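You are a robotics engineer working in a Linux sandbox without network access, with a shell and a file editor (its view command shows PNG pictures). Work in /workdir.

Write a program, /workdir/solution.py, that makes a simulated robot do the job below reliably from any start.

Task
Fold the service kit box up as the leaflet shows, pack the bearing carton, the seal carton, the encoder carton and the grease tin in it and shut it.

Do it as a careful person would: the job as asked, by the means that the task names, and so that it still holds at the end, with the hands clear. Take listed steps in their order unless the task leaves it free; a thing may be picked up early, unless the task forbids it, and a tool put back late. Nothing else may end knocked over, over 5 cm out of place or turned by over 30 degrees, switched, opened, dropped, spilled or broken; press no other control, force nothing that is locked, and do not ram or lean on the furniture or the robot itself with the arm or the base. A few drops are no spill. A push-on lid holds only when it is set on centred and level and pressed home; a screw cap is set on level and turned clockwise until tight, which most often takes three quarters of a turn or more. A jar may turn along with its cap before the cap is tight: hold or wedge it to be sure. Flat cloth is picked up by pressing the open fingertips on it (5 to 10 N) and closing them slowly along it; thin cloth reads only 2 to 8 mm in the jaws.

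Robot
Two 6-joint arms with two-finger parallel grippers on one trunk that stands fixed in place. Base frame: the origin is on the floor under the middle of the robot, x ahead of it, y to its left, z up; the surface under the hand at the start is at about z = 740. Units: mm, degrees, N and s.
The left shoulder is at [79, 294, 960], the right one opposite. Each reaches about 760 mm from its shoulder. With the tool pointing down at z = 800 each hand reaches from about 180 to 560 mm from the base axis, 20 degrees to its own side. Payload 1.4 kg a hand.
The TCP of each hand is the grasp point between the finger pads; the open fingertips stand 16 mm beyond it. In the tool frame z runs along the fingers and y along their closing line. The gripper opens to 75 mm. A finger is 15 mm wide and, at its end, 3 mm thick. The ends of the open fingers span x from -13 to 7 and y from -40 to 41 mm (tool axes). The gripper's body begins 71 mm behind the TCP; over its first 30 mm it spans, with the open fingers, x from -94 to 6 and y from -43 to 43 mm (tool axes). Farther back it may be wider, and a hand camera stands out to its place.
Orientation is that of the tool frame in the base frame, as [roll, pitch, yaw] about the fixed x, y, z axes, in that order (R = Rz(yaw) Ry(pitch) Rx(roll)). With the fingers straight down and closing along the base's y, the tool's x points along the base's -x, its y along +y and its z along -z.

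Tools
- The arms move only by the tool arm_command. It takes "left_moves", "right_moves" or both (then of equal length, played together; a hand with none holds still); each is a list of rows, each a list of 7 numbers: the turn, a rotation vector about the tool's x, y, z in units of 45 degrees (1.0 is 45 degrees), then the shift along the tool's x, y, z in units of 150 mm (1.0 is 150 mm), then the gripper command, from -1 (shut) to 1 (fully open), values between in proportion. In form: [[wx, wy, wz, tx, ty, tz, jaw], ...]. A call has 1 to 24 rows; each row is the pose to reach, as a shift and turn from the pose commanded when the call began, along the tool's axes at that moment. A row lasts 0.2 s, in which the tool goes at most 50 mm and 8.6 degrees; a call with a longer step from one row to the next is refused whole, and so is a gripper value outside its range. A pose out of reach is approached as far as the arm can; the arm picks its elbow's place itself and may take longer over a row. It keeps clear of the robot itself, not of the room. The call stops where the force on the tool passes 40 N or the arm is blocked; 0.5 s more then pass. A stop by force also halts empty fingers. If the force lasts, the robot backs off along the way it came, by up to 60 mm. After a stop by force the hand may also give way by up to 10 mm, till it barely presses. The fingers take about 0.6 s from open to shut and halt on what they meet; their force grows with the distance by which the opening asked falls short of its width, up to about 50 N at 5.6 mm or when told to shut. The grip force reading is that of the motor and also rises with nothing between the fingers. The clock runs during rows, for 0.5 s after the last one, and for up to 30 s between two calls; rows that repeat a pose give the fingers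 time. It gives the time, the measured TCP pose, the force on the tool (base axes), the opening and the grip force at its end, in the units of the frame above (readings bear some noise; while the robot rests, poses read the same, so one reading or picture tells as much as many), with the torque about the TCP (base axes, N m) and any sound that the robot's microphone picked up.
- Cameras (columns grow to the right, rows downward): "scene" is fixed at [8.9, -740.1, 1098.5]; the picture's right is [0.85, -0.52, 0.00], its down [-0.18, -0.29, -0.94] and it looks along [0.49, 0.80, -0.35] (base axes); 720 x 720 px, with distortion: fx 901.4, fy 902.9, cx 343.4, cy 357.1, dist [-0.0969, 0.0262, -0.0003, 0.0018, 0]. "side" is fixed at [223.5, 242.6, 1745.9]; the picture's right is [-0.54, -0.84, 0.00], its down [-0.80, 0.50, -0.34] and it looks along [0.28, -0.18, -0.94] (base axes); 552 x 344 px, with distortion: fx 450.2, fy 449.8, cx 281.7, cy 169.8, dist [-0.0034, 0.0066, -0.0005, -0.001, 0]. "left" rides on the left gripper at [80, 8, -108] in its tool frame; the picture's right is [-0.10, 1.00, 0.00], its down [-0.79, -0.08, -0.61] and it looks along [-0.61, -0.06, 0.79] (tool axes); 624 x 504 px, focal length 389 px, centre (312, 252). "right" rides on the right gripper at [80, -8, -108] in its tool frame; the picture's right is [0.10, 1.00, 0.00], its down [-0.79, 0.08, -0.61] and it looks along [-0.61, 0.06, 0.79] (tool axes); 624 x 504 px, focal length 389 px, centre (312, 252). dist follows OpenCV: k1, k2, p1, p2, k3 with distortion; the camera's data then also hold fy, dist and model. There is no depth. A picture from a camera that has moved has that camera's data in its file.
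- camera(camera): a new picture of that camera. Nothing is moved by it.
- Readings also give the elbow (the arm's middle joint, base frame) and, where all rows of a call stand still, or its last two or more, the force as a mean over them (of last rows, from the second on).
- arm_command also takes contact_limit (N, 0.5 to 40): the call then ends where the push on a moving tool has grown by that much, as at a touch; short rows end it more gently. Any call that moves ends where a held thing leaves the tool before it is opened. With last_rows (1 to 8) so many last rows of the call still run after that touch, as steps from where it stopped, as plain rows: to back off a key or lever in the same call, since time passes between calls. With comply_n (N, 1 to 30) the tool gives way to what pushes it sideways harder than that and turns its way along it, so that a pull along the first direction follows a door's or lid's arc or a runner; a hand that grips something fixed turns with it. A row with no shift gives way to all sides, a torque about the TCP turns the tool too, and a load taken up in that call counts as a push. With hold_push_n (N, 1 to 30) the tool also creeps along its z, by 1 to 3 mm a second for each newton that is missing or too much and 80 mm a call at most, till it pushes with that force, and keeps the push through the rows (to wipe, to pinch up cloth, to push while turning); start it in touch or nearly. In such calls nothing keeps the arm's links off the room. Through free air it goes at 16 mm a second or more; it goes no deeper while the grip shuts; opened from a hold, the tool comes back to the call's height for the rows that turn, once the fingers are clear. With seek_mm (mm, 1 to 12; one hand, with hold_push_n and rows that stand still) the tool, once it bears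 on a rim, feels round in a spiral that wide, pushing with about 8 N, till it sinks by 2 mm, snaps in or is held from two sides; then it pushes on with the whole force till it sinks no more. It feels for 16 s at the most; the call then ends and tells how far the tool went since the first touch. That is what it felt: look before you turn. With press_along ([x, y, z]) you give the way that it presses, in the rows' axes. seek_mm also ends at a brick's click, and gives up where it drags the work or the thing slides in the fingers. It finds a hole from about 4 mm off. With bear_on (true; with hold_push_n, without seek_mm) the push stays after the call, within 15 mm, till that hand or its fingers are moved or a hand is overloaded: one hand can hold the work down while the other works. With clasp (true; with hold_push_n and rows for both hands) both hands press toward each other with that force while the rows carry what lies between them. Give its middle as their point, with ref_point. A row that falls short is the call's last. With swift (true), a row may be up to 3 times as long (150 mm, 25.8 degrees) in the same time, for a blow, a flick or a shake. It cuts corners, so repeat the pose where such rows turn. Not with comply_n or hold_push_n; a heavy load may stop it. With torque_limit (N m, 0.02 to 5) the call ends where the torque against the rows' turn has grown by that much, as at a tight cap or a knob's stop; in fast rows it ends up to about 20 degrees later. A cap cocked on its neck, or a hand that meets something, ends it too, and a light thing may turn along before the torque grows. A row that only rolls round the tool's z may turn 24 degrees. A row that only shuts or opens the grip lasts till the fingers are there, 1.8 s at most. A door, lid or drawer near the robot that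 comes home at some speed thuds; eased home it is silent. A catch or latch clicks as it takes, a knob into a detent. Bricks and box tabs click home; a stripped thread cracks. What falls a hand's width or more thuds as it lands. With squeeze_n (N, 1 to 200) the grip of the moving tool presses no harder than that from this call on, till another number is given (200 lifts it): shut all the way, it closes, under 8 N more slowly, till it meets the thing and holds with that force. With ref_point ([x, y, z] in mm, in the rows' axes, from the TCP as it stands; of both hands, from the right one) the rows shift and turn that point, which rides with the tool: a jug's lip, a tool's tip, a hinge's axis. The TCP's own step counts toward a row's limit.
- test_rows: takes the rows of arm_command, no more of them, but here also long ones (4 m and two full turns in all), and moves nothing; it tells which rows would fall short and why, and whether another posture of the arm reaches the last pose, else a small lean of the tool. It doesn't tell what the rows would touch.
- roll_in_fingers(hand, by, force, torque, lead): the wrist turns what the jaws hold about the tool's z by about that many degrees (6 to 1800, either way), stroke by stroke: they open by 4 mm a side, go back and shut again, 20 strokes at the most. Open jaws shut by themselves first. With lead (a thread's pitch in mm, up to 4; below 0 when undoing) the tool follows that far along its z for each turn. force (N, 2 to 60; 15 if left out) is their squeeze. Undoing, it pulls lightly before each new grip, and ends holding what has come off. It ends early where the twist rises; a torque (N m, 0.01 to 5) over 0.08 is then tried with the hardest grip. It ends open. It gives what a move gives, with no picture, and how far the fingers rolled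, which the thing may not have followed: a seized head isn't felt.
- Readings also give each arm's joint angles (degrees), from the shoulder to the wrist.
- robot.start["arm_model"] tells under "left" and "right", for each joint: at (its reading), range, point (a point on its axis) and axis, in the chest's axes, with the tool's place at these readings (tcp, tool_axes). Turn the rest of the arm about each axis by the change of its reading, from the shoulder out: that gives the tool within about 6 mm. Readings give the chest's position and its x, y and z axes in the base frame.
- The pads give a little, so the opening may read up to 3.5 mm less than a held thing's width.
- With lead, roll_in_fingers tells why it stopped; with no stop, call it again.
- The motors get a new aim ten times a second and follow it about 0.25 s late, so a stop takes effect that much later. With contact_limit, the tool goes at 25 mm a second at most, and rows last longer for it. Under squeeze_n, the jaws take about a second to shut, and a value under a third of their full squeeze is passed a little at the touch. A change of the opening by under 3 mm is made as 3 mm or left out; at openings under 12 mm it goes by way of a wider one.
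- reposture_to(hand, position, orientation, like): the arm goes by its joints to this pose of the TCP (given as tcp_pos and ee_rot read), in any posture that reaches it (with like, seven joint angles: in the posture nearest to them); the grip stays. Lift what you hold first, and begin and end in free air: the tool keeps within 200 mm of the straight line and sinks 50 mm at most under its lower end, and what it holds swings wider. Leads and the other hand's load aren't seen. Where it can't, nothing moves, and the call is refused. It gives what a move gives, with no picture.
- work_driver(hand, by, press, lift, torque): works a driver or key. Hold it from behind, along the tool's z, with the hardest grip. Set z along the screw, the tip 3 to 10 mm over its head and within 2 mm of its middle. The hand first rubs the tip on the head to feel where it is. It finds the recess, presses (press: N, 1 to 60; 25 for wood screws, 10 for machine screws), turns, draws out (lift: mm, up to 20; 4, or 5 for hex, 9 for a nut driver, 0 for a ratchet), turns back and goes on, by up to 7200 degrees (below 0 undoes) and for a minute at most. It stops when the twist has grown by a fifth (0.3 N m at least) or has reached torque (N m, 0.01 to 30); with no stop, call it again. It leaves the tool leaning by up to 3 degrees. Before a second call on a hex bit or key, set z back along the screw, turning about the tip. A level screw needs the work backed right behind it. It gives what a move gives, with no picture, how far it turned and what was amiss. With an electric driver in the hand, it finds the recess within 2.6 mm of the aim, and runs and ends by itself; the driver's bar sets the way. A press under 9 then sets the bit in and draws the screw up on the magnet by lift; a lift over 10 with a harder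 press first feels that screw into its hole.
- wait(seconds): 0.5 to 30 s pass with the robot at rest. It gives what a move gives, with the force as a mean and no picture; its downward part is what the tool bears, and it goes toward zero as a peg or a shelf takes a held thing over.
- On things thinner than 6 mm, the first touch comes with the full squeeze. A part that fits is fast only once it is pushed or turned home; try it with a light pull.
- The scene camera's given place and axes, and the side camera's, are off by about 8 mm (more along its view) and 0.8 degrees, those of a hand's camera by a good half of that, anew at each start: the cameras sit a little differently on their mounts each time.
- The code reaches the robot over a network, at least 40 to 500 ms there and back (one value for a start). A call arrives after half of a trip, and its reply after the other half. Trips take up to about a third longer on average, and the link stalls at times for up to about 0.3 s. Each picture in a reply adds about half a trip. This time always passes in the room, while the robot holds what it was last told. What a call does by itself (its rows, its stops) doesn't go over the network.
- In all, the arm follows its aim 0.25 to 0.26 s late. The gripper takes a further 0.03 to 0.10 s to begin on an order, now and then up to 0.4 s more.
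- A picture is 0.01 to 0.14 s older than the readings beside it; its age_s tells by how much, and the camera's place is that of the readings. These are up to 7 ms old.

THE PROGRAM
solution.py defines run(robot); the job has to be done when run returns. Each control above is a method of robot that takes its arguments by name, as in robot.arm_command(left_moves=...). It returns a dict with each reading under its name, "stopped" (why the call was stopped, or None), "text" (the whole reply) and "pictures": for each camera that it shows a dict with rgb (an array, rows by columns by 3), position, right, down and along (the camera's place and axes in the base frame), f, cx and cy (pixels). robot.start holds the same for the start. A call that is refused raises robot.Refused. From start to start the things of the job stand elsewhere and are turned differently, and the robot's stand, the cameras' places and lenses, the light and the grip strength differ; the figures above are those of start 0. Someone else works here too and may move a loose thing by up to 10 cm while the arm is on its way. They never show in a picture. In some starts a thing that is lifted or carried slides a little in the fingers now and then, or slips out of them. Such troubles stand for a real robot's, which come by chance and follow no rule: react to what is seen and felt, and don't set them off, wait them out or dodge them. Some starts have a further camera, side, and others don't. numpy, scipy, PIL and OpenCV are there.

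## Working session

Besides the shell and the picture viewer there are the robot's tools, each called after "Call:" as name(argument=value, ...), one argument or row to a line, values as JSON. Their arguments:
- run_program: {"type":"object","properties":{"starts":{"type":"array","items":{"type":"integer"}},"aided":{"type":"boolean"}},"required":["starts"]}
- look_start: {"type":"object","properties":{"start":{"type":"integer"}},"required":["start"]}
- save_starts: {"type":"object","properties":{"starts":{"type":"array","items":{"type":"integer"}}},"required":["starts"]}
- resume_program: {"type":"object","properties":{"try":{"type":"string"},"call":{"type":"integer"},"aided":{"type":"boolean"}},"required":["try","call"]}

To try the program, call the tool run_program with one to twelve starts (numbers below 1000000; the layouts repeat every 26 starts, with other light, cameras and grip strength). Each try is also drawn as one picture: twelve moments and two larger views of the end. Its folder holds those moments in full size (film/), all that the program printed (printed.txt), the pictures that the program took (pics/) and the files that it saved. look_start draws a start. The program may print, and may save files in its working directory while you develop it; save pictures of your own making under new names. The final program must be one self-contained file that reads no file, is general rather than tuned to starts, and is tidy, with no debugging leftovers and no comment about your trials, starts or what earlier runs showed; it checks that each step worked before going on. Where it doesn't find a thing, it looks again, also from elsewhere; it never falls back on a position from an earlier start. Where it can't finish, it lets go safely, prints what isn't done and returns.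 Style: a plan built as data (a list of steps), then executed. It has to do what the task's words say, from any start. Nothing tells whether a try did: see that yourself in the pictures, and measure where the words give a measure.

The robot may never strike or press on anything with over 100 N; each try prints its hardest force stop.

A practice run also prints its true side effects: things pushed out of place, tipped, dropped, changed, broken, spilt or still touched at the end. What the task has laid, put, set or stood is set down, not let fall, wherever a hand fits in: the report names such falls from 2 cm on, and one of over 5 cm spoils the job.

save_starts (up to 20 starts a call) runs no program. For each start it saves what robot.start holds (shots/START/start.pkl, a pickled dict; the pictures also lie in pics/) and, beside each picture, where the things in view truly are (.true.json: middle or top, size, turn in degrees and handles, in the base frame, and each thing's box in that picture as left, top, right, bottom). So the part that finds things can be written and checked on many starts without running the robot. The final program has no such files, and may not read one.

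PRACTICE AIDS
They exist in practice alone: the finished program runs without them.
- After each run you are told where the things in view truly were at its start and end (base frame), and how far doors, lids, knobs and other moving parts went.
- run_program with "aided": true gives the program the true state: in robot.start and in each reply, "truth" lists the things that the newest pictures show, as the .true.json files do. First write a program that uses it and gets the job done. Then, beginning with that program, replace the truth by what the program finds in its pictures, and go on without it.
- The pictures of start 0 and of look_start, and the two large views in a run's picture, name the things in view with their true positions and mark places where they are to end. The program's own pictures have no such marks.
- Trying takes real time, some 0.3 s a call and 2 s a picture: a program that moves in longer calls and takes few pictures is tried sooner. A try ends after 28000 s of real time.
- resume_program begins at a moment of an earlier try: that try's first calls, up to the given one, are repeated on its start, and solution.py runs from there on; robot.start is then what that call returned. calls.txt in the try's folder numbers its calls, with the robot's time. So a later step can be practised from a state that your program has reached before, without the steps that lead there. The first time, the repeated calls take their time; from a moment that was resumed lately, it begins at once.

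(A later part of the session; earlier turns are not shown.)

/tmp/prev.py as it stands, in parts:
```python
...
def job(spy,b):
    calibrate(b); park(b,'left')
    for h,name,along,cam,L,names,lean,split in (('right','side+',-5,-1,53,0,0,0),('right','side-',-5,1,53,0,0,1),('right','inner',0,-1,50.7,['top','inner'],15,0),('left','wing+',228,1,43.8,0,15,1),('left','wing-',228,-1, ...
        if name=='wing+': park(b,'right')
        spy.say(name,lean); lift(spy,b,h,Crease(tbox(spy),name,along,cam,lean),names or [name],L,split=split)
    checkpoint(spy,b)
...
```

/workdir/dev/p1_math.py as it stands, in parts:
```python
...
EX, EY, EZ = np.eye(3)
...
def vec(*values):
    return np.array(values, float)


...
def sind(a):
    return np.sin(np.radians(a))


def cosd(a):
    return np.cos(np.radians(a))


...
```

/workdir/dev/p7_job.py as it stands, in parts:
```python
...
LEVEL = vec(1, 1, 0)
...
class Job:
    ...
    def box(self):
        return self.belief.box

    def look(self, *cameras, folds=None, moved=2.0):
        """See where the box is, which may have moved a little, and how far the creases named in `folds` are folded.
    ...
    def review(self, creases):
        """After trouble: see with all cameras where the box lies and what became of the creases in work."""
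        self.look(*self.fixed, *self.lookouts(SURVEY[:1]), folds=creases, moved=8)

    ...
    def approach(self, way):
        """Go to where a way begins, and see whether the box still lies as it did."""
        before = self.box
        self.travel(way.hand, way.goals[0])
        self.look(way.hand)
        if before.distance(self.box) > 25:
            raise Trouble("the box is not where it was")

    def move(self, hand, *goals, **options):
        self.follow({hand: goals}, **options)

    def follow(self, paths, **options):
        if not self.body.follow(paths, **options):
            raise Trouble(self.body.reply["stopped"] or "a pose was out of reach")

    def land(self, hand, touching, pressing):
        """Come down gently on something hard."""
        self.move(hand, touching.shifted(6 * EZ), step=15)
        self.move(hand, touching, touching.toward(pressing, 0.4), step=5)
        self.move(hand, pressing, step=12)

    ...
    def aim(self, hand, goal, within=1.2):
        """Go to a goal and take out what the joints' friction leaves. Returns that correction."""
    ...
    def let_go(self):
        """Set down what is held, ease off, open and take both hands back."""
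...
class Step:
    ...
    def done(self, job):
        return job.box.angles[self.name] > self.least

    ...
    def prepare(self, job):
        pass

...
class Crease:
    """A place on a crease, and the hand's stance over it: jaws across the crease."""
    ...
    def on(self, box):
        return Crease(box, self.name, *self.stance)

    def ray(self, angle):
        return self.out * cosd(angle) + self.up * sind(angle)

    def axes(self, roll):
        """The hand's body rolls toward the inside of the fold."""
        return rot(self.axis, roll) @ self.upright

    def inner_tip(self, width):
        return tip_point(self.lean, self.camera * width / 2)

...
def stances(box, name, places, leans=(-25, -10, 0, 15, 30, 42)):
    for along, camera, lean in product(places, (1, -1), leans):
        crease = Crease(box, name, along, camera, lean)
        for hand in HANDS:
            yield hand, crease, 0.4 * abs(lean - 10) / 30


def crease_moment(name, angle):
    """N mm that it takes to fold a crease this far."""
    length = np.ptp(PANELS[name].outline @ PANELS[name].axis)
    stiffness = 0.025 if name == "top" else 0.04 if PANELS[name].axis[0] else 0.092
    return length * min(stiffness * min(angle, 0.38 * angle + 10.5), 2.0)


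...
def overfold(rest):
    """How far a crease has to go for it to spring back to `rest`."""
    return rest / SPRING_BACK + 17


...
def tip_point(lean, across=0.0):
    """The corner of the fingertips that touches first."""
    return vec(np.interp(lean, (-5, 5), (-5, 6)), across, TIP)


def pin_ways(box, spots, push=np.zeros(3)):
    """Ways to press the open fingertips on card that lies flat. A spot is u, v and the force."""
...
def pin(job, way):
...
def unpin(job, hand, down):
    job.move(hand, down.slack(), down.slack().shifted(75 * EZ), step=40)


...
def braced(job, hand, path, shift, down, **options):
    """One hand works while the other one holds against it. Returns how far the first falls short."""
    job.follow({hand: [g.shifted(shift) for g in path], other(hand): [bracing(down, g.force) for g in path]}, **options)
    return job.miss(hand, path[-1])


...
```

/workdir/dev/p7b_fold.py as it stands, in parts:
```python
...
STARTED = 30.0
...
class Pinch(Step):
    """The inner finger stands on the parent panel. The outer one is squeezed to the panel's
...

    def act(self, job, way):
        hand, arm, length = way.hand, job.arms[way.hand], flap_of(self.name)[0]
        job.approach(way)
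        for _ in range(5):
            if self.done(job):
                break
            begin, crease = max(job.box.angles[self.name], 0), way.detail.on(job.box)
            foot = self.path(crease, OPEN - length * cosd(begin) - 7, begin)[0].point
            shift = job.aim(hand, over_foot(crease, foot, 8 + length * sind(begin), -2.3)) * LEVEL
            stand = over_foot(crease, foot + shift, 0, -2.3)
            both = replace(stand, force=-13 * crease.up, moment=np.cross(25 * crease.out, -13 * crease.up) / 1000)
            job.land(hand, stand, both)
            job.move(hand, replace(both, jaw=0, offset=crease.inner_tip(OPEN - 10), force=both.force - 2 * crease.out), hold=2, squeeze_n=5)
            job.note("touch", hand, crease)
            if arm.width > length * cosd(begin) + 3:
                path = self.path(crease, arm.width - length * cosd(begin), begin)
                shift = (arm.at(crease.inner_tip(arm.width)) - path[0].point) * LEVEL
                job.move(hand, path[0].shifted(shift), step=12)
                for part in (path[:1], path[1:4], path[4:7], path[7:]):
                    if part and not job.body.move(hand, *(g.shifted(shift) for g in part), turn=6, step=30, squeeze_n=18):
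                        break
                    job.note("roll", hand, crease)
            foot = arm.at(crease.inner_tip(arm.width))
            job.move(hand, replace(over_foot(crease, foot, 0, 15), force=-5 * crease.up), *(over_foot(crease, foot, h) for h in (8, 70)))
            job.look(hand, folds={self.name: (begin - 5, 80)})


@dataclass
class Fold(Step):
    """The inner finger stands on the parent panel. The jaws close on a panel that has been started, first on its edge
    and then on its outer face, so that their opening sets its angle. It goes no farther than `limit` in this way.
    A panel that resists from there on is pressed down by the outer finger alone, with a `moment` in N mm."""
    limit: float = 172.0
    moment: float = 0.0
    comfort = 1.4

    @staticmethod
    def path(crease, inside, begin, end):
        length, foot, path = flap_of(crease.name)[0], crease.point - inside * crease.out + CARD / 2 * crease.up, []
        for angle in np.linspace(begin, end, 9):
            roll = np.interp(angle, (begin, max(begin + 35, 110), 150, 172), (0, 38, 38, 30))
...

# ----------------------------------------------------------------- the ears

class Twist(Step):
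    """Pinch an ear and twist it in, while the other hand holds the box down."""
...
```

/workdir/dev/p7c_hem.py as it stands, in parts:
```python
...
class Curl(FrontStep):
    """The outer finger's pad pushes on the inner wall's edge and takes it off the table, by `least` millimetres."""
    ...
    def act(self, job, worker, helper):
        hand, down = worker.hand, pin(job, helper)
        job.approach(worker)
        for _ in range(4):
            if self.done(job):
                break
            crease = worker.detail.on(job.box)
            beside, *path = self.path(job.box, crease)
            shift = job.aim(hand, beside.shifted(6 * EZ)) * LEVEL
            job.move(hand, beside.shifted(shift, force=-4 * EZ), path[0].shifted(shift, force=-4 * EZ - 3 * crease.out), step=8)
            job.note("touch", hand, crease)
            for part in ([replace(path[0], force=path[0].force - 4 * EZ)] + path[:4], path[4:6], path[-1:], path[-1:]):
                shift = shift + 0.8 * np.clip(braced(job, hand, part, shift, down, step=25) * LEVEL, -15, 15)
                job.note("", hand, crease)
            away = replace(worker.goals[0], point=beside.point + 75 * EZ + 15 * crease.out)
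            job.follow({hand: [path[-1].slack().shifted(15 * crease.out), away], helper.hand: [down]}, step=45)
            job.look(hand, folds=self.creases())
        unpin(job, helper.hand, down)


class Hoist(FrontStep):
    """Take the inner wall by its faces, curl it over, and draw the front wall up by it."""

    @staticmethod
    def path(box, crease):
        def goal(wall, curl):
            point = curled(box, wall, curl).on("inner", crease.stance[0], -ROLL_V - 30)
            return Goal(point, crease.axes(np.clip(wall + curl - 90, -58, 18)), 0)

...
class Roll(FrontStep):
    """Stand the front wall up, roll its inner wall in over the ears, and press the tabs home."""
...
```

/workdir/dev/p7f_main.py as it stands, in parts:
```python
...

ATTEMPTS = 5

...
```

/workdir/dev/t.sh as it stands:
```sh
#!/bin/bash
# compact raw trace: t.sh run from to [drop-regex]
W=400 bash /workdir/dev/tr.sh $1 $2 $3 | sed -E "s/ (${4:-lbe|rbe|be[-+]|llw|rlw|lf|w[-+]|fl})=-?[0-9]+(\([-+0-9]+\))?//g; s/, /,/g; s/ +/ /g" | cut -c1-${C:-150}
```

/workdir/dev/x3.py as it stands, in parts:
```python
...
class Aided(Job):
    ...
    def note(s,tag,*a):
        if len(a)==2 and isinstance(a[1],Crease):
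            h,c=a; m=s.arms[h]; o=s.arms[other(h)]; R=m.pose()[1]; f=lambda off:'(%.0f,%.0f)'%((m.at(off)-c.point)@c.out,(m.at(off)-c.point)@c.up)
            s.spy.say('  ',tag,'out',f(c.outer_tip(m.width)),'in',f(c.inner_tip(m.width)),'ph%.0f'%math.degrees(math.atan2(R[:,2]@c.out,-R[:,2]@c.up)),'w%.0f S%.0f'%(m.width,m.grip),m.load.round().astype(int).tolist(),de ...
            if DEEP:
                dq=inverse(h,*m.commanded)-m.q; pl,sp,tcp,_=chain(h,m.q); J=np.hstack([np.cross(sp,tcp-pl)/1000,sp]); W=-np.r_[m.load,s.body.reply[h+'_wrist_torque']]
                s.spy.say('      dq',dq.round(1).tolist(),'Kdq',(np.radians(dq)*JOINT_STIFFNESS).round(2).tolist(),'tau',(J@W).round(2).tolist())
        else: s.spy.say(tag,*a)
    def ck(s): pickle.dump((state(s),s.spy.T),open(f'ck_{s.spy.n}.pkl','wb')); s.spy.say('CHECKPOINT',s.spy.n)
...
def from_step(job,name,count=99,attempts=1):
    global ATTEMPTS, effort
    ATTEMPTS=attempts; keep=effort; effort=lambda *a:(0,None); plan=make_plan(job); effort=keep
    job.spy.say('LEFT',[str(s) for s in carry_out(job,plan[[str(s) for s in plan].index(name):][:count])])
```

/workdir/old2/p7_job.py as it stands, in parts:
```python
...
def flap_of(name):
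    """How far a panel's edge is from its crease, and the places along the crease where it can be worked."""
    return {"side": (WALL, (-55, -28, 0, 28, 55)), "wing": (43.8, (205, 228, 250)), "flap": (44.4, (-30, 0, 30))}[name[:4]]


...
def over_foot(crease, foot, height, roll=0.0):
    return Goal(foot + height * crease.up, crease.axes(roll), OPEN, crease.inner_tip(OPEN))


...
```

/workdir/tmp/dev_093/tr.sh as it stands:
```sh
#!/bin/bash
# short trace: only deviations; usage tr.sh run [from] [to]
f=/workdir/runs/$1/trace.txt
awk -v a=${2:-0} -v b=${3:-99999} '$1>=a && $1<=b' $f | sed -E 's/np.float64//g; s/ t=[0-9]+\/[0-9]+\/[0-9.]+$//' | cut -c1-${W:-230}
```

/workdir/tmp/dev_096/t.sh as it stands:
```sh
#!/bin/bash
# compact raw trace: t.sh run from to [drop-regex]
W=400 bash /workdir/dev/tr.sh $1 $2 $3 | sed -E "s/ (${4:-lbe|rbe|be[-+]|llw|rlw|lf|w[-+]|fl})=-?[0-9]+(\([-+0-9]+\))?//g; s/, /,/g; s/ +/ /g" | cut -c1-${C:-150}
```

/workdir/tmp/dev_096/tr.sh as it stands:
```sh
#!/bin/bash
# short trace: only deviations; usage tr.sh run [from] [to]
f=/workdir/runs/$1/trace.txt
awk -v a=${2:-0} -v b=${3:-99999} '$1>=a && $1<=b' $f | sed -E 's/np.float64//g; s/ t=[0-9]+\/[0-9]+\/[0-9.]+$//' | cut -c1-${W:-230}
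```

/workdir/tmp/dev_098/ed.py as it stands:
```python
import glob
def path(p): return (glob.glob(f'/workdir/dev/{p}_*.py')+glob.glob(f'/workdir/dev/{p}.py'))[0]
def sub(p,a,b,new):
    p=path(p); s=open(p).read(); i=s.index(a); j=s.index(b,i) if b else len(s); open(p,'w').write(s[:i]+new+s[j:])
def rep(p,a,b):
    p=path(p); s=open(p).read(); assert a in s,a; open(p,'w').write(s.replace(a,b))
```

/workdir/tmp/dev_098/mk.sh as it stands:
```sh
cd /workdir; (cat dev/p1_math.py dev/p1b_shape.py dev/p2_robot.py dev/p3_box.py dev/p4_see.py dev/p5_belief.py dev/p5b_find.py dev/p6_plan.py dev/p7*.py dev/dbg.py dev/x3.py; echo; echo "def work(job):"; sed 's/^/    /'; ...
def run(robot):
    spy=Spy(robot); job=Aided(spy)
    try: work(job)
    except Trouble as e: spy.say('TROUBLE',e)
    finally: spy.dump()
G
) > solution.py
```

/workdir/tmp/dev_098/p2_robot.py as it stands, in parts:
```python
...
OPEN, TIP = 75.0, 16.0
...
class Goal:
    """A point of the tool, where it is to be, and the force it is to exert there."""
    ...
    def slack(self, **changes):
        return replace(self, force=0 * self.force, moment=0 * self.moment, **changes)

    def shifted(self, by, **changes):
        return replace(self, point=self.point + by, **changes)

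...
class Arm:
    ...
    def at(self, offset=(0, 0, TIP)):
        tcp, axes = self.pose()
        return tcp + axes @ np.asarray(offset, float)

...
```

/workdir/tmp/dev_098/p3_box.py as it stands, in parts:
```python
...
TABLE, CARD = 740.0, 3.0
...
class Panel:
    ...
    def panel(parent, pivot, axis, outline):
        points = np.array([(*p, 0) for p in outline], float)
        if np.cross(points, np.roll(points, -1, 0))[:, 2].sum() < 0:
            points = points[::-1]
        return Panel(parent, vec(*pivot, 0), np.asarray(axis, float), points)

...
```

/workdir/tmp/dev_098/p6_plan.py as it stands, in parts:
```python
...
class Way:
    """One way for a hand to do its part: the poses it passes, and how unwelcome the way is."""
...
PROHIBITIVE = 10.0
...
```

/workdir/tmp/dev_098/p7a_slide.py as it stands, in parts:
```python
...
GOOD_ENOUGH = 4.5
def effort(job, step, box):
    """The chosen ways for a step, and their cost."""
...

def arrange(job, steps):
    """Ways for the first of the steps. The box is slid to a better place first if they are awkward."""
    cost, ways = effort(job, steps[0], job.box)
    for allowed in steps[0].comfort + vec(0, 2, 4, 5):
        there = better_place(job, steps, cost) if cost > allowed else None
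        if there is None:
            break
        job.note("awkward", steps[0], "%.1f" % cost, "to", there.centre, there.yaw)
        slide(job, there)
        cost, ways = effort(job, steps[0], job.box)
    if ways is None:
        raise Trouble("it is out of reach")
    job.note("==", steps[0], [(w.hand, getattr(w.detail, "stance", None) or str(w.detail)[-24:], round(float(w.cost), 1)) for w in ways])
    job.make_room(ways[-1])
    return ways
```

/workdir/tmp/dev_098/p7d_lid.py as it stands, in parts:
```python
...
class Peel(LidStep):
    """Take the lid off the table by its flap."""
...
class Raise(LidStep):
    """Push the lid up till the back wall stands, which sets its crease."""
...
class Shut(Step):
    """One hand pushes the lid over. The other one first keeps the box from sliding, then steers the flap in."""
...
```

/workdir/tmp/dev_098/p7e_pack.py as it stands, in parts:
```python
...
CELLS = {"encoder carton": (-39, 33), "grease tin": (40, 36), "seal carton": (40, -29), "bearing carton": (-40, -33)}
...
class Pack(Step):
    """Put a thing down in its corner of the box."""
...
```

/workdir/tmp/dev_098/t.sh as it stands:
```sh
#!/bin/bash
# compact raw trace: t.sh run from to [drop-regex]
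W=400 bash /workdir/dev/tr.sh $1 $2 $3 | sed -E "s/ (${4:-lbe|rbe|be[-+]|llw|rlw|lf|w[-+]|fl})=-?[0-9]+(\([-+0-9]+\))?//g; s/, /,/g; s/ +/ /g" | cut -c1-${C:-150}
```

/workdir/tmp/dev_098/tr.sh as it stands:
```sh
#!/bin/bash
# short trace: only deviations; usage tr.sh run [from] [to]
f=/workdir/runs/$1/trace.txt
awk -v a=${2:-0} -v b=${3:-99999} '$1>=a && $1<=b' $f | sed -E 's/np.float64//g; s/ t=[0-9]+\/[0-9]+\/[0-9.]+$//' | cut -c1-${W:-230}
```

Call:
resume_program(
  try="094_start1",
  call=78,
  aided=true,
)

```text
start 1: the program ran to its end; ended at 223 s after 67 calls; force stops 1, the hardest at 40 N; side effects: none; picture: runs/101_start1/film.png
truly, at the start (base frame, mm): service kit box middle [367.0, -51.0, 741.0], turned 17.0 degrees; bearing carton middle [413.0, -451.0, 748.0], turned -45.0 degrees; service kit box inside top [367.0, -49.0, 743.0], turned 17.0 degrees; seal carton middle [423.0, -371.0, 748.0], turned 164.0 degrees; encoder carton middle [377.0, 376.0, 749.0], turned -57.0 degrees; grease tin middle [490.0, 183.0, 749.0], turned 72.0 degrees; service kit box left front ear middle [286.0, -188.0, 741.0], turned to -0.0 degrees (shut 90.0, open 0.0); service kit box left side middle [254.0, -85.0, 741.0], turned to 0.0 degrees (shut 90.0, open 0.0); service kit box front wall middle [399.0, -154.0, 741.0], turned to -0.0 degrees (shut 90.0, open 0.0); service kit box wall top middle [408.0, -183.0, 741.0], turned to -0.0 degrees (shut 90.0, open 0.0); service kit box inner wall middle [416.0, -211.0, 741.0], turned to -0.0 degrees (shut 90.0, open 0.0); service kit box lid flap middle [277.0, 245.0, 741.0], turned to 0.0 degrees (shut 90.0, open 0.0); service kit box left back ear middle [223.0, 18.0, 741.0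], turned to 0.0 degrees (shut 90.0, open 0.0); service kit box back wall middle [336.0, 53.0, 741.0], turned to -0.0 degrees (shut 90.0, open 0.0); service kit box right front ear middle [512.0, -119.0, 741.0], turned to -0.0 degrees (shut 90.0, open 0.0); service kit box right side middle [480.0, -16.0, 741.0], turned to 0.0 degrees (shut 90.0, open 0.0)
truly, at the end (base frame, mm): service kit box middle [429.0, -29.0, 741.0], turned 28.0 degrees; bearing carton middle [413.0, -451.0, 748.0], turned -45.0 degrees; service kit box inside top [428.0, -27.0, 743.0], turned 28.0 degrees; seal carton middle [423.0, -371.0, 748.0], turned 164.0 degrees; encoder carton middle [377.0, 376.0, 749.0], turned -57.0 degrees; grease tin middle [490.0, 183.0, 749.0], turned 72.0 degrees; service kit box left side middle [341.0, -76.0, 767.0], turned to 72.1 degrees (shut 90.0, open 0.0); service kit box left front ear middle [392.0, -170.0, 767.0], turned to -0.1 degrees (shut 90.0, open 0.0); service kit box back wall middle [378.0, 67.0, 742.0], turned to 0.0 degrees (shut 90.0, open 0.0); service kit box lid middle [329.0, 158.0, 742.0], turned to -0.0 degrees (shut 90.0, open 0.0); service kit box right back ear middle [482.0, 122.0, 742.0], turned to 0.4 degrees (shut 90.0, open 0.0); service kit box right lid wing middle [423.0, 211.0, 742.0], turned to 0.1 degrees (shut 90.0, open 0.0); service kit box front wall middle [480.0, -124.0, 742.0], turned to 0.2 degrees (shut 90.0, open 0.0); service kit box wall top middle [494.0, -151.0, 742.0], turned to -0.0 degrees (shut 90.0, open 0.0); service kit box left back ear middle [290.0, 19.0, 767.0], turned to 0.0 degrees (shut 90.0, open 0.0); service kit box inner wall middle [508.0, -176.0, 742.0], turned to -0.0 degrees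 (shut 90.0, open 0.0)
truly, parts that move: service kit box left front ear turns from 90 (shut) to 0 (open) degrees: -0 at the start, -0.1 to -0 on the way, -0.1 at the end; service kit box left side turns from 90 (shut) to 0 (open) degrees: 0 at the start, 0 to 132.1 on the way, 72.1 at the end; service kit box front wall turns from 90 (shut) to 0 (open) degrees: -0 at the start, -0 to 0.3 on the way, 0.2 at the end; service kit box wall top turns from 90 (shut) to 0 (open) degrees: -0 at the start, -0 to -0 on the way, -0 at the end; service kit box inner wall turns from 90 (shut) to 0 (open) degrees: -0 at the start, -0 to -0 on the way, -0 at the end; service kit box lid flap turns from 90 (shut) to 0 (open) degrees: 0 at the start, 0 to 0 on the way, 0 at the end; service kit box left back ear turns from 90 (shut) to 0 (open) degrees: 0 at the start, 0 to 0 on the way, 0 at the end; service kit box back wall turns from 90 (shut) to 0 (open) degrees: -0 at the start, -0 to -0 on the way, 0 at the end
```

```bash
cd /workdir; C=190 bash dev/t.sh 101_start1 105 400 | head -70
```

```text
105 at w35.3 out (-17,20) in (-43,-1) ph38 w33 S0 [-4,0,11] 43mm 8° | [0,0,0] ls=128 @360,-59,17
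105 dq [-0.4,1.9,-0.1,-9.2,3.5,1.8] Kdq [-0.5,2.7,-0.19,-3.21,0.61,0.32] tau [-0.59,2.52,-0.5,-2.13,0.64,0.43]
106 at w31.2 out (-19,18) in (-43,-1) ph38 w30 S0 [-3,0,10] 44mm 8° | [0,0,0] ls=132 @360,-59,17
106 dq [-0.3,2.0,-0.3,-9.4,3.6,1.9] Kdq [-0.43,2.78,-0.39,-3.27,0.63,0.33] tau [-0.59,2.2,-0.52,-2.04,0.61,0.38]
107 over out (-41,6) in (-85,8) ph-3 w44 S0 [4,2,-3] 4mm 1° | [0,-1,0] ls=79 @400,-47,24
107 dq [0.1,-0.3,0.2,-1.1,0.3,0.5] Kdq [0.17,-0.42,0.3,-0.39,0.05,0.08] tau [0.19,-0.12,1.39,1.01,-0.2,-0.26]
108 press 26 out (-61,-3) in (-105,2) ph-7 w44 S2 [-4,-1,6] 17mm 4° | [0,0,0] ls=80 @411,-43,26
108 dq [-0.2,1.2,-0.4,-3.6,2.2,0.6] Kdq [-0.33,1.62,-0.52,-1.27,0.38,0.1] tau [-0.52,0.98,-0.77,-0.93,0.43,0.13]
109 press 30 out (-61,-3) in (-105,2) ph-6 w44 S2 [-6,-1,9] 26mm 6° | [0,0,0] ls=80 @411,-43,26
109 dq [-0.4,1.4,-0.1,-5.8,3.7,0.8] Kdq [-0.61,1.95,-0.21,-2.02,0.65,0.15] tau [-0.64,1.72,-0.74,-1.19,0.58,0.14]
110 press 34 out (-61,-4) in (-106,1) ph-7 w44 S2 [-7,-1,10] 35mm 8° | [0,0,0] ls=80 @411,-43,26
110 dq [-0.5,1.8,-0.4,-7.2,5.4,1.2] Kdq [-0.75,2.5,-0.58,-2.51,0.95,0.2] tau [-0.82,1.81,-1.06,-1.51,0.86,0.15]
115 look r s- [[-34,11,1]] [(102,26),(123,31),(395,0)] box 384,-50,23 d(-10,-6,-0.2) s-=72(+8) 
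115 HELPED side-
119 stand out (27,0) in (-48,-0) ph0 w75 S0 [2,2,8] 28mm 5° | [0,-1,0] ls=72 @394,-44,23
119 dq [0.0,2.3,1.2,0.6,3.5,0.5] Kdq [0.04,3.25,1.62,0.22,0.61,0.09] tau [-0.16,3.01,2.43,0.77,0.7,-0.09]
120 at w64.3 out (18,-2) in (-47,-2) ph-0 w65 S0 [-5,1,17] 45mm 9° | [0,0,0] ls=72 @394,-44,23
120 dq [-0.5,4.0,1.3,0.2,7.2,1.0] Kdq [-0.64,5.52,1.79,0.06,1.26,0.18] tau [-1.3,4.76,1.32,-0.52,1.61,0.3]
121 at w62.0 out (11,15) in (-48,-1) ph15 w61 S0 [-2,0,15] 41mm 7° | [1,0,0] ls=81 @394,-45,23
121 dq [-0.1,3.9,1.0,-3.8,7.0,2.1] Kdq [-0.19,5.41,1.39,-1.32,1.22,0.37] tau [-0.58,4.45,1.38,-1.01,1.22,0.48]
122 at w56.3 out (1,29) in (-48,-1) ph31 w58 S0 [-2,0,14] 49mm 7° | [1,-1,1] ls=96 @394,-45,23
122 dq [-0.0,4.0,0.5,-7.7,5.9,2.7] Kdq [-0.02,5.53,0.66,-2.69,1.03,0.48] tau [-0.44,4.34,0.91,-1.83,1.01,0.5]
123 at w44.8 out (-14,25) in (-47,-1) ph38 w42 S0 [-12,-4,13] 45mm 7° | [1,0,0] ls=115 @394,-45,23
123 dq [0.0,2.6,-0.3,-8.8,3.5,2.5] Kdq [0.01,3.67,-0.48,-3.07,0.62,0.43] tau [-0.91,2.41,-2.05,-3.35,0.26,0.83]
124 at w37.5 out (-18,21) in (-46,-1) ph38 w36 S0 [-11,-4,12] 47mm 7° | [0,-1,0] ls=120 @394,-44,23
124 dq [-0.1,3.2,-1.3,-8.3,3.4,2.7] Kdq [-0.08,4.43,-1.76,-2.89,0.6,0.48] tau [-0.8,2.28,-1.96,-3.3,0.21,0.85]
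125 at w33.9 out (-22,19) in (-49,-1) ph37 w33 S0 [-14,-5,15] 46mm 7° | [0,0,0] ls=123 @396,-43,23
125 dq [-0.0,3.1,-0.8,-8.1,3.1,3.5] Kdq [-0.02,4.34,-1.14,-2.84,0.55,0.62] tau [-1.09,3.61,-1.71,-3.42,0.2,1.05]
126 over out (-34,4) in (-77,5) ph-1 w43 S1 [-2,0,0] 11mm 3° | [0,0,0] ls=86 @417,-36,27
126 dq [-0.3,-0.5,0.0,-2.0,0.7,0.5] Kdq [-0.44,-0.68,0.06,-0.7,0.12,0.09] tau [-0.4,-0.49,-0.93,-0.51,0.08,0.11]
127 press 26 out (-51,-3) in (-93,0) ph-4 w42 S0 [-6,-1,7] 26mm 5° | [0,0,0] ls=84 @430,-33,29
127 dq [-0.4,1.8,-0.5,-5.6,2.9,1.0] Kdq [-0.52,2.57,-0.66,-1.95,0.5,0.18] tau [-0.63,1.42,-1.0,-1.28,0.61,0.26]
128 press 30 out (-52,-3) in (-95,-0) ph-4 w42 S0 [-7,-3,10] 33mm 7° | [1,0,0] ls=84 @432,-33,29
128 dq [-0.4,2.4,-0.7,-7.0,4.2,1.4] Kdq [-0.55,3.3,-0.92,-2.43,0.73,0.24] tau [-0.35,2.25,-0.92,-1.44,0.52,0.3]
129 press 34 out (-54,-3) in (-96,-0) ph-4 w42 S0 [-9,-2,13] 40mm 9° | [0,1,0] ls=84 @433,-32,29
129 dq [-0.5,2.7,-0.4,-8.9,5.4,1.8] Kdq [-0.73,3.81,-0.55,-3.11,0.94,0.32] tau [-0.81,2.99,-1.11,-1.86,0.83,0.36]
134 look r s- [[-39,10,0]] [(39,12),(292,0),(382,0)] box 415,-37,27 d(-8,-4,0.4) s-=72 
138 stand out (25,0) in (-49,-1) ph1 w75 S0 [-3,-2,9] 32mm 6° | [1,0,0] ls=72 @423,-33,27
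138 dq [-0.1,2.5,1.4,0.2,3.4,0.6] Kdq [-0.16,3.56,1.93,0.08,0.6,0.1] tau [-0.14,2.75,0.41,-0.62,0.65,0.31]
139 at w63.9 out (16,-2) in (-49,-2) ph0 w65 S0 [-4,0,18] 51mm 9° | [0,0,0] ls=72 @422,-34,27
139 dq [-0.1,4.5,1.7,-0.5,7.0,1.3] Kdq [-0.09,6.26,2.39,-0.17,1.23,0.22] tau [-0.71,6.06,2.2,-0.43,1.56,0.31]
140 at w62.4 out (9,15) in (-50,-2) ph16 w61 S0 [-3,-2,16] 47mm 7° | [-1,0,1] ls=90 @422,-34,27
140 dq [0.2,4.5,1.1,-4.0,6.9,2.1] Kdq [0.24,6.31,1.5,-1.4,1.21,0.36] tau [0.03,5.35,1.47,-1.41,1.0,0.44]
141 ! stopped in row 4 (right hand): the force on the tool passed its limit at 40 N (the readings are from after the stop); the commanded pose is now the me
145 look r s- [[-10,1,0]] [(76,0),(289,0),(376,0)] box 424,-33,28 d(-5,-4,0.3) s-=72 
145 LEFT ['fold side-']
```

```bash
cd /workdir; for r in 092_start16 092_start17 093_start16 093_start6 094_start16; do echo $r; bash dev/br.sh $r | grep -E "wing|flap" | cut -c1-170; done
```

```text
092_start16
16 pinch wing-  (L,(205,1,15),0.5) -> 16(-4) 26(-3) 38 @449,-93,15  t=105
46 fold wing-  (L,(250,1,15),0.3) -> 64 78 86 {83 awkward lift side- 20.0 to [380. -80.] -30.0} @385,-81,-29  t=207
456 pinch wing+  (L,(250,-1,0),0.5) -> 16(-6) 33 @355,-89,17  t=1002
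478 fold wing+  (L,(205,-1,0),0.5) -> 64 80 89 {514 awkward fold wing- 20.0 to [355. -80.] 0.0} @355,-83,-0  t=1094
529 fold wing-  (L,(250,1,30),0.8) -> 87 @355,-83,-0  t=1117
543 pinch flap  (L,(-30,-1,0),0.4) -> 18 34 @356,-89,0  t=1153
564 fold flap  (L,(0,-1,15),0.4) -> 58(-4) 72(-3) @356,-94,0  t=1193
092_start17
338 roll inner  (R,(-40,1,-20),5.7),(L,(-15,45),1.6) -> {365 ! stopped in row 3 (right hand): the arm was blocked; the commanded pose is now the measure} {365 TROUBLE rol
093_start16
093_start6
094_start16
```

```bash
cd /workdir/dev; python3 - <<'EOF'
from ed import *
sub('p7b','    def act(self, job, way):\n        hand, arm, length','# ----------------------------------------------------------------- the ears','''    def act(self, job, way):
        job.approach(way)
        hand, arm, length = way.hand, job.arms[way.hand], flap_of(self.name)[0]
        begin, crease = max(job.box.angles[self.name], 0), way.detail.on(job.box)
        foot = self.path(crease, OPEN - length * cosd(begin) - 7, begin)[0].point
        shift = job.aim(hand, over_foot(crease, foot, 8 + length * sind(begin), -2.3)) * LEVEL
        stand = over_foot(crease, foot + shift, 0, -2.3)
        both = replace(stand, force=-13 * crease.up, moment=np.cross(25 * crease.out, -13 * crease.up) / 1000)
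        job.land(hand, stand, both)
        job.move(hand, replace(both, jaw=0, offset=crease.inner_tip(OPEN - 10), force=both.force - 2 * crease.out), hold=2, squeeze_n=5)
        job.note("touch", hand, crease)
        if arm.width > length * cosd(begin) + 3:
            path = self.path(crease, arm.width - length * cosd(begin), begin)
            shift = (arm.at(crease.inner_tip(arm.width)) - path[0].point) * LEVEL
            job.move(hand, path[0].shifted(shift), step=12)
            for part in (path[:1], path[1:4], path[4:7], path[7:]):
                if part and not job.body.move(hand, *(g.shifted(shift) for g in part), turn=6, step=30, squeeze_n=18):
                    break
                job.note("roll", hand, crease)
        foot = arm.at(crease.inner_tip(arm.width))
        job.move(hand, replace(over_foot(crease, foot, 0, 15), force=-5 * crease.up), *(over_foot(crease, foot, h) for h in (8, 70)))
        job.look(hand, folds={self.name: (begin - 5, 80)})


@dataclass
class Fold(Step):
    """The inner finger stands on the parent panel. The jaws close on a panel that has been started, first on its
    edge and then on its outer face, so that their opening sets its angle. It is taken as far as `end`."""
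    end: float = 135.0
    comfort = 1.4

    def path(self, crease, inside, begin):
        length, foot, path = flap_of(crease.name)[0], crease.point - inside * crease.out + CARD / 2 * crease.up, []
        for angle in np.linspace(begin, self.end if inside > 40 else min(self.end, 135), 9):
            roll = np.interp(angle, (begin, max(begin + 35, 110), 150, 172), (0, 38, 38, 30))
            line, face = crease.ray(roll), crease.ray(angle - 90)
            width = ((crease.point - foot) @ face + CARD / 2) / (line @ face) + 1.5 * sind(roll)
            if angle - roll < 90:
                width = (crease.point + length * crease.ray(angle) + CARD / 2 * face - foot) @ line
            width, (weight, pull) = min(width, OPEN), (20, 3) if angle < 115 else (16, 5)
            path.append(Goal(foot, crease.axes(roll), width - 1.5, crease.inner_tip(width), -weight * crease.up - pull * crease.out))
        return path

    def reach_in(self, angle):
        """How far inside the crease the inner finger can stand while the outer one clears the panel's edge."""
        return min(OPEN - 8 - flap_of(self.name)[0] * cosd(angle), 48)

    def workers(self, job, box):
        ways, begin = [], max(box.angles[self.name], 35)
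        for hand, crease, cost in stances(box, self.name, flap_of(self.name)[1]):
            path = self.path(crease, self.reach_in(begin), begin)
            ways.append(Way(hand, [over_foot(crease, path[0].point, 70), path[0], path[3], path[5], path[-1]], cost, crease))
        return ways

    def act(self, job, way):
        job.approach(way)
        hand, begin, crease = way.hand, job.box.angles[self.name], way.detail.on(job.box)
        foot = self.path(crease, self.reach_in(begin), begin)[0].point
        shift = job.aim(hand, over_foot(crease, foot, flap_of(self.name)[0] * sind(begin) + 8)) * LEVEL
        stand = over_foot(crease, foot + shift, 0)
        job.land(hand, stand, replace(stand, force=-10 * crease.up))
        landed = job.arms[hand].at(stand.offset)
        path = self.path(crease, (crease.point - landed) @ crease.out, begin)
        path, back = [g.shifted(crease.axis * ((landed - g.point) @ crease.axis)) for g in path], []
        job.note("stand", hand, crease)
        for part in (path[:1], path[1:3], path[3:5], path[5:7], path[7:8], path[8:], path[8:]):
            if not job.body.move(hand, *part, step=20, turn=4, squeeze_n=30):
                break
            job.note("at w%.1f" % part[-1].jaw, hand, crease)
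            back = [replace(part[0], force=0.75 * part[0].force)] + back[:2]
        job.move(hand, *back, replace(over_foot(crease, path[0].point, 0), force=-4 * crease.up),
                 *(over_foot(crease, path[0].point + 6 * crease.out, height) for height in (10, 75)))
        job.look(hand, folds={self.name: (begin - 5, 110)})


class Press(Step):
    """The shut fingers push a standing side far over, so that it stays upright. The other hand holds the box down."""
    LEVER = 42.0

    def goal(self, crease, angle):
        """From where its ears meet the flat walls, a side resists more and more."""
        normal, push = crease.ray(angle + 90), (crease_moment(self.name, angle) + 20 * max(angle - 138, 0)) / self.LEVER
        off = 4.5 + 10 * sind(max(100 - angle, 0))
        return Goal(crease.point + self.LEVER * crease.ray(angle) - off * normal, crease.axes(-6), 0, tip_point(crease.lean), push * normal)

    def beside(self, crease, rest):
        return self.goal(crease, min(rest, 85)).slack().shifted(14 * crease.out - 4 * EZ)

    def creases(self):
        return {self.name: (55, 105)}

    def workers(self, job, box):
        ways = []
        for hand, crease, cost in stances(box, self.name, flap_of(self.name)[1]):
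            beside = self.beside(crease, box.angles[self.name])
            ways.append(Way(hand, [beside.shifted(45 * EZ), beside, *(self.goal(crease, a) for a in (100, 130, 155))], cost, crease))
        return ways

    def helpers(self, job, box):
        inward = -Crease(box, self.name, 0).out
        far = np.sign(inward @ box.axes[:, 0])
        return pin_ways(box, [(far * u, v, 16) for u in (0, 45) for v in (-110, -40, 40, 110)], 8 * inward)

    def mismatch(self, worker, helper):
        return ((helper.detail[1] - worker.detail.stance[0]) / 90) ** 2

    def act(self, job, worker, helper):
        hand, down = worker.hand, pin(job, helper)
        job.approach(worker)
        rest, crease = job.box.angles[self.name], worker.detail.on(job.box)
        end, beside = overfold(self.angle) + (rest > 76) * min(self.angle - rest, 6), self.beside(crease, rest)
        shift = job.aim(hand, beside)
        for angle in (*np.arange(rest + 10, end - 8, 14), end, end, end):
            goal = self.goal(crease, angle)
            shift = shift + 0.6 * np.clip(braced(job, hand, [goal], shift, down, step=15), -15, 15)
            job.note("%.0f" % angle, hand, crease)
        back = [self.goal(crease, angle).slack() for angle in (135, 115, 95)]
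        job.follow({hand: back + [beside, beside.shifted(60 * EZ)], helper.hand: [down]}, step=20)
        job.look(hand, folds=self.creases())
        unpin(job, helper.hand, down)


''')
sub('p7f','ATTEMPTS = 5','','''ATTEMPTS = 6


def make_plan(job):
    """The steps in the leaflet's order, but that the lid's wings and flap are creased while it lies flat.
    If no side is in easy reach, one of these comes first: the blank is then slid by it."""
    near, far = "-+" if cosd(job.box.yaw) > 0 else "+-"
    sides = [[Pinch(name, 35, STARTED), Fold(name, 66, 55)] for name in ("side" + near, "side" + far)]
    rims = [[Pinch(name, 35, STARTED), Fold(name, *angles)]
            for name, angles in (("wing" + far, (87, 83, 172)), ("wing" + near, (87, 83, 172)), ("flap", (68, 60, 130)))]
    ease = {steps[0].name: sum(effort(job, step, job.box)[0] for step in steps) for steps in sides + rims}
    easiest = lambda steps: ease[steps[0].name]
    sides.sort(key=easiest)
    plan = list(min(rims, key=easiest)) if easiest(sides[0]) > 2 * GOOD_ENOUGH else []
    plan += sides[0] + sides[1] + [Press(steps[0].name, 89, 84) for steps in sides]
    plan += [Twist(f"{end} ear{mark}", 91, 80) for end in ("front", "back") for mark in (near, far)]
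    plan += [Curl("top", 25, 21), Hoist("front", 28, 18), Roll("inner", 100, 90)]
    plan += sum(rims, []) + [Peel("back", 15, 11), Raise("back", 35, 27)]
    return plan + [Pack(name) for name in CELLS] + [Shut("lid", 90)]


def carry_out(job, plan):
    """Do the steps in their order. Returns those that are left undone."""
    for k, step in enumerate(plan):
        troubled = False
        for attempt in range(ATTEMPTS + 1):
            try:
                if troubled:
                    job.review(step.creases())
                troubled = False
                if step.done(job) or attempt == ATTEMPTS:
                    break
                step.prepare(job)
                step.act(job, *arrange(job, plan[k:], step.comfort + 3 * bool(attempt)))
            except Trouble as trouble:
                print(f"{step}: {trouble}")
                job.note("TROUBLE", step, trouble)
                job.let_go()
                troubled = True
        if troubled or not step.done(job):
            return plan[k:]
        job.ck()
    return []
''')
rep('p7a','def arrange(job, steps):','def arrange(job, steps, comfort):')
rep('p7a','steps[0].comfort + vec(0, 2, 4, 5)','np.minimum(comfort + vec(0, 2, 4, 5), PROHIBITIVE)')
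sub('p7c','        hand, down = worker.hand, pin(job, helper)\n        job.approach(worker)\n        for _ in range(4):','class Hoist','''        hand, down = worker.hand, pin(job, helper)
        job.approach(worker)
        crease = worker.detail.on(job.box)
        beside, *path = self.path(job.box, crease)
        shift = job.aim(hand, beside.shifted(6 * EZ)) * LEVEL
        job.move(hand, beside.shifted(shift, force=-4 * EZ), path[0].shifted(shift, force=-4 * EZ - 3 * crease.out), step=8)
        job.note("touch", hand, crease)
        for part in ([replace(path[0], force=path[0].force - 4 * EZ)] + path[:4], path[4:6], path[-1:], path[-1:]):
            shift = shift + 0.8 * np.clip(braced(job, hand, part, shift, down, step=25) * LEVEL, -15, 15)
            job.note("", hand, crease)
        away = replace(worker.goals[0], point=beside.point + 75 * EZ + 15 * crease.out)
        job.follow({hand: [path[-1].slack().shifted(15 * crease.out), away], helper.hand: [down]}, step=45)
        job.look(hand, folds=self.creases())
        unpin(job, helper.hand, down)


''')
EOF
cd ..; grep -n "def pin_ways" -A10 dev/p7_job.py | head -3; cat > tmp/body.txt <<'EOF'
job.back('094_start1',166)
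from_step(job,'fold side+',4,3)
EOF
bash dev/mk.sh < tmp/body.txt; python3 -c "import solution"; bash dev/br.sh 094_start1 | head -5
```

```text
297:def pin_ways(box, spots, push=np.zeros(3)):
298-    """Ways to press the open fingertips on card that lies flat. A spot is u, v and the force."""
299-    ways = []
19 pinch side-  (R,(-55,1,-10),1.6) -> 7 19 29 38 @357,-58,17  t=121
78 fold side-  (L,(0,1,15),1.2) -> 65 73 77 @357,-57,17  t=179
120 pinch side+  (L,(55,-1,15),2.0) -> 16 28 38 {166 awkward fold side+ 1.6 to [ 330. -120.] 0.0} @332,-120,1  t=268
179 fold side+  (R,(0,1,0),1.0) -> 62 72 76 @329,-116,0  t=331
223 pinch top  (R,(-14,1,0),0.9) -> 0 0 0 -0(+17) {284 HELPED top} {284 HELPED inner} 0(+12) {299 HELPED top} {299 HELPED inner} @328,-107,-1 to=0(+12) in=35(-15) t=427
```

Call:
resume_program(
  try="094_start1",
  call=166,
  aided=true,
)

```text
start 1: the program ran to its end; ended at 441 s after 105 calls; force stops 0; side effects: none; picture: runs/102_start1/film.png
truly, at the start (base frame, mm): service kit box middle [367.0, -51.0, 741.0], turned 17.0 degrees; bearing carton middle [413.0, -451.0, 748.0], turned -45.0 degrees; service kit box inside top [367.0, -49.0, 743.0], turned 17.0 degrees; seal carton middle [423.0, -371.0, 748.0], turned 164.0 degrees; encoder carton middle [377.0, 376.0, 749.0], turned -57.0 degrees; grease tin middle [490.0, 183.0, 749.0], turned 72.0 degrees; service kit box left front ear middle [286.0, -188.0, 741.0], turned to -0.0 degrees (shut 90.0, open 0.0); service kit box left side middle [254.0, -85.0, 741.0], turned to 0.0 degrees (shut 90.0, open 0.0); service kit box front wall middle [399.0, -154.0, 741.0], turned to -0.0 degrees (shut 90.0, open 0.0); service kit box wall top middle [408.0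, -183.0, 741.0], turned to -0.0 degrees (shut 90.0, open 0.0); service kit box inner wall middle [416.0, -211.0, 741.0], turned to -0.0 degrees (shut 90.0, open 0.0); service kit box lid flap middle [277.0, 245.0, 741.0], turned to 0.0 degrees (shut 90.0, open 0.0); service kit box left back ear middle [223.0, 18.0, 741.0], turned to 0.0 degrees (shut 90.0, open 0.0); service kit box back wall middle [336.0, 53.0, 741.0], turned to -0.0 degrees (shut 90.0, open 0.0); service kit box right front ear middle [512.0, -119.0, 741.0], turned to -0.0 degrees (shut 90.0, open 0.0); service kit box right side middle [480.0, -16.0, 741.0], turned to 0.0 degrees (shut 90.0, open 0.0)
truly, at the end (base frame, mm): service kit box middle [381.0, -121.0, 742.0], turned 15.0 degrees; bearing carton middle [413.0, -451.0, 748.0], turned -45.0 degrees; service kit box inside top [380.0, -119.0, 743.0], turned 15.0 degrees; seal carton middle [423.0, -371.0, 748.0], turned 164.0 degrees; encoder carton middle [377.0, 376.0, 749.0], turned -57.0 degrees; grease tin middle [490.0, 183.0, 749.0], turned 72.0 degrees; service kit box back wall middle [353.0, -16.0, 741.0], turned to 0.0 degrees (shut 90.0, open 0.0); service kit box left side middle [281.0, -147.0, 765.0], turned to 63.8 degrees (shut 90.0, open 0.0); service kit box right back ear middle [452.0, 9.0, 766.0], turned to 0.4 degrees (shut 90.0, open 0.0); service kit box left back ear middle [253.0, -43.0, 765.0], turned to -0.5 degrees (shut 90.0, open 0.0); service kit box lid middle [327.0, 83.0, 741.0], turned to 0.0 degrees (shut 90.0, open 0.0); service kit box left front ear middle [308.0, -251.0, 765.0], turned to -0.5 degrees (shut 90.0, open 0.0); service kit box right side middle [479.0, -95.0, 766.0], turned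 to 67.1 degrees (shut 90.0, open 0.0); service kit box right lid wing middle [430.0, 114.0, 742.0], turned to 0.1 degrees (shut 90.0, open 0.0); service kit box left lid wing middle [222.0, 59.0, 742.0], turned to 0.1 degrees (shut 90.0, open 0.0); service kit box front wall middle [409.0, -226.0, 742.0], turned to 0.1 degrees (shut 90.0, open 0.0)
truly, parts that move: service kit box left front ear turns from 90 (shut) to 0 (open) degrees: -0 at the start, -12.5 to -0 on the way, -0.5 at the end; service kit box left side turns from 90 (shut) to 0 (open) degrees: 0 at the start, 0 to 140.9 on the way, 63.8 at the end; service kit box front wall turns from 90 (shut) to 0 (open) degrees: -0 at the start, -0 to 0.4 on the way, 0.1 at the end; service kit box wall top turns from 90 (shut) to 0 (open) degrees: -0 at the start, -0.1 to -0 on the way, -0.1 at the end; service kit box inner wall turns from 90 (shut) to 0 (open) degrees: -0 at the start, -0 to -0 on the way, -0 at the end; service kit box lid flap turns from 90 (shut) to 0 (open) degrees: 0 at the start, 0 to 0 on the way, 0 at the end; service kit box left back ear turns from 90 (shut) to 0 (open) degrees: 0 at the start, -12.5 to 0 on the way, -0.5 at the end; service kit box back wall turns from 90 (shut) to 0 (open) degrees: -0 at the start, -0.6 to 0.2 on the way, 0 at the end
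```

```bash
cd /workdir; C=170 bash dev/t.sh 102_start1 105 400 | grep -v " at w" | head -70
```

```text
166 awkward fold side+ 1.5 to [ 330. -120.] 0.0
166 slide left side- (0,1,15) 0.3
168 look l [[-1,-1,1]] [(95,0)] box 359,-56,17 d(-1,1,0.4) s-=76 s+=38 
179 look ls [[-2,0,0]] [(96,0),(245,0)] box 332,-118,1 d(-3,0,0.3) s-=77 s+=38 
179 == fold side+ [('right',(-28,1,0),0.9)]
182 look r [[-2,0,0]] [(92,0)] box 333,-118,1 d(-2,0,0.0) s-=77 s+=38 
188 stand out (47,-2) in (-28,-2) ph-0 w75 S0 [1,-1,8] 20mm 2° | [1,0,0] ls=77 rs=38 @335,-118,1
198 look r s+ [[2,-2,0]] [(72,0),(220,0)] box 331,-116,1 d(-1,-0,0.1) s-=76 s+=68 
198 CHECKPOINT 198
198 awkward press side- 20.0 to [ 380. -120.] 15.0
198 slide left side- (35,1,15) 0.4
201 look l [[1,-1,0]] [(114,0)] box 330,-115,1 d(-2,1,0.3) s-=76 s+=68 
211 look ls [[0,0,0]] [(111,0),(277,0)] box 380,-120,15 d(-1,1,-0.2) s-=77 s+=67 
211 == press side- [('right',(28,-1,30),2.0),('left','((0.0),110)',0.7)]
213 look l [[3,2,-1]] [(61,10)] box 378,-122,15 d(-3,-1,0.1) s-=77 s+=67 
216 look r [[0,0,-1]] [(94,0)] box 377,-123,15 d(-4,-2,0.2) s-=77 s+=67 
219 87 out (-33,60) in (-33,60) ph-15 w0 S34 [-2,-1,0] 2mm 1° | [0,4,18] ls=77 rs=67 @381,-121,15
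220 101 out (-35,50) in (-35,50) ph-15 w0 S34 [-1,0,0] 1mm 0° | [3,3,18] ls=77 rs=67 @381,-121,15
221 115 out (-28,37) in (-28,37) ph-13 w0 S34 [-4,-1,1] 1mm 0° | [4,2,17] ls=77 rs=67 @381,-121,15
222 129 out (-23,32) in (-23,32) ph-12 w0 S34 [5,-1,-1] 3mm 0° | [1,2,17] ls=77 rs=67 @381,-121,15
223 143 out (-21,19) in (-21,19) ph-10 w0 S34 [-2,-2,0] 3mm 0° | [1,2,17] ls=77 rs=67 @381,-121,15
224 160 out (-18,1) in (-18,1) ph-8 w0 S34 [-1,1,2] 2mm 0° | [3,1,16] ls=77 rs=67 @381,-121,15
225 160 out (-27,8) in (-27,8) ph-7 w0 S34 [-2,-2,0] 3mm 0° | [3,2,17] ls=77 rs=67 @381,-121,15
226 160 out (-33,12) in (-33,12) ph-7 w0 S35 [-4,-3,1] 1mm 0° | [3,1,16] ls=77 rs=67 @381,-121,15
229 look r s- [[0,-1,0]] [(98,0),(245,0)] box 377,-123,15 d(-4,-2,-0.0) s-=60 s+=67 
230 == press side- [('right',(28,1,-25),1.8),('left','((0.0),110)',0.7)]
232 look l [[2,1,0]] [(61,7)] box 376,-124,15 d(-5,-3,-0.2) s-=60 s+=67 
236 look r [[0,-2,0]] [(30,0)] box 375,-122,15 d(-6,-1,-0.1) s-=60 s+=67 
239 71 out (-4,45) in (-4,45) ph-12 w0 S34 [-1,0,-2] 15mm 3° | [4,2,16] ls=95 rs=67 @381,-121,15
240 85 out (-8,46) in (-8,46) ph-12 w0 S34 [-3,0,0] 11mm 2° | [4,1,18] ls=100 rs=67 @381,-121,15
241 99 out (-11,43) in (-11,43) ph-12 w0 S34 [-1,-2,4] 10mm 2° | [4,2,17] ls=105 rs=67 @381,-121,15
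242 113 out (-12,37) in (-12,37) ph-11 w0 S34 [-3,1,2] 8mm 2° | [1,2,16] ls=109 rs=67 @381,-121,15
243 127 out (-15,31) in (-15,31) ph-10 w0 S34 [-3,-1,3] 8mm 2° | [2,2,17] ls=117 rs=67 @381,-121,15
244 141 out (-18,21) in (-18,21) ph-8 w0 S34 [-3,-1,2] 11mm 3° | [0,2,15] ls=129 rs=67 @381,-121,15
245 154 out (-21,16) in (-21,16) ph-6 w0 S34 [-7,-4,12] 24mm 6° | [2,1,16] lfe=-6 ls=138 rs=67 @381,-121,15
246 154 out (-22,16) in (-22,16) ph-4 w0 S34 [-5,-4,11] 26mm 6° | [4,2,16] lfe=-10 ls=140 rs=67 @381,-121,15
247 154 out (-23,16) in (-23,16) ph-2 w0 S34 [-10,-6,12] 29mm 7° | [3,2,17] lfe=-12 ls=141 rs=67 @381,-121,15
250 look r s- [[-2,1,0]] [(42,0),(243,0)] box 378,-122,15 d(-3,-1,-0.2) s-=80 s+=67 
251 == press side- [('right',(28,-1,30),2.0),('left','((0.0),110)',0.7)]
253 look l [[1,0,0]] [(67,3)] box 378,-122,15 d(-3,-1,0.1) s-=80 s+=67 
257 look r [[0,1,0]] [(95,0)] box 378,-123,15 d(-3,-2,0.1) s-=80 s+=67 
260 90 out (-37,59) in (-37,59) ph-15 w0 S35 [5,1,-2] 3mm 0° | [3,2,17] ls=81 rs=67 @381,-121,15
261 104 out (-39,47) in (-39,47) ph-15 w0 S34 [-5,0,1] 2mm 0° | [2,2,17] ls=80 rs=67 @381,-121,15
262 118 out (-33,37) in (-33,37) ph-13 w0 S34 [1,0,1] 3mm 0° | [-2,3,17] ls=80 rs=67 @381,-121,15
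263 132 out (-23,27) in (-23,27) ph-11 w0 S34 [2,-1,4] 2mm 0° | [4,2,16] ls=80 rs=67 @381,-121,15
264 146 out (-24,16) in (-24,16) ph-10 w0 S34 [-2,-1,0] 3mm 0° | [0,1,16] ls=80 rs=67 @381,-121,15
265 160 out (-19,2) in (-19,2) ph-7 w0 S34 [-1,0,1] 1mm 0° | [1,2,16] ls=80 rs=67 @381,-121,15
266 160 out (-28,8) in (-28,8) ph-7 w0 S35 [-4,-3,1] 1mm 0° | [1,3,17] ls=80 rs=67 @381,-121,15
267 160 out (-32,12) in (-32,12) ph-7 w0 S34 [-4,-3,0] 2mm 0° | [1,2,17] ls=80 rs=67 @381,-121,15
270 look r s- [[0,0,0]] [(96,0),(244,0)] box 378,-123,15 d(-3,-2,-0.1) s-=64 s+=67 
271 LEFT ['press side-','press side+','twist front ear-']
```

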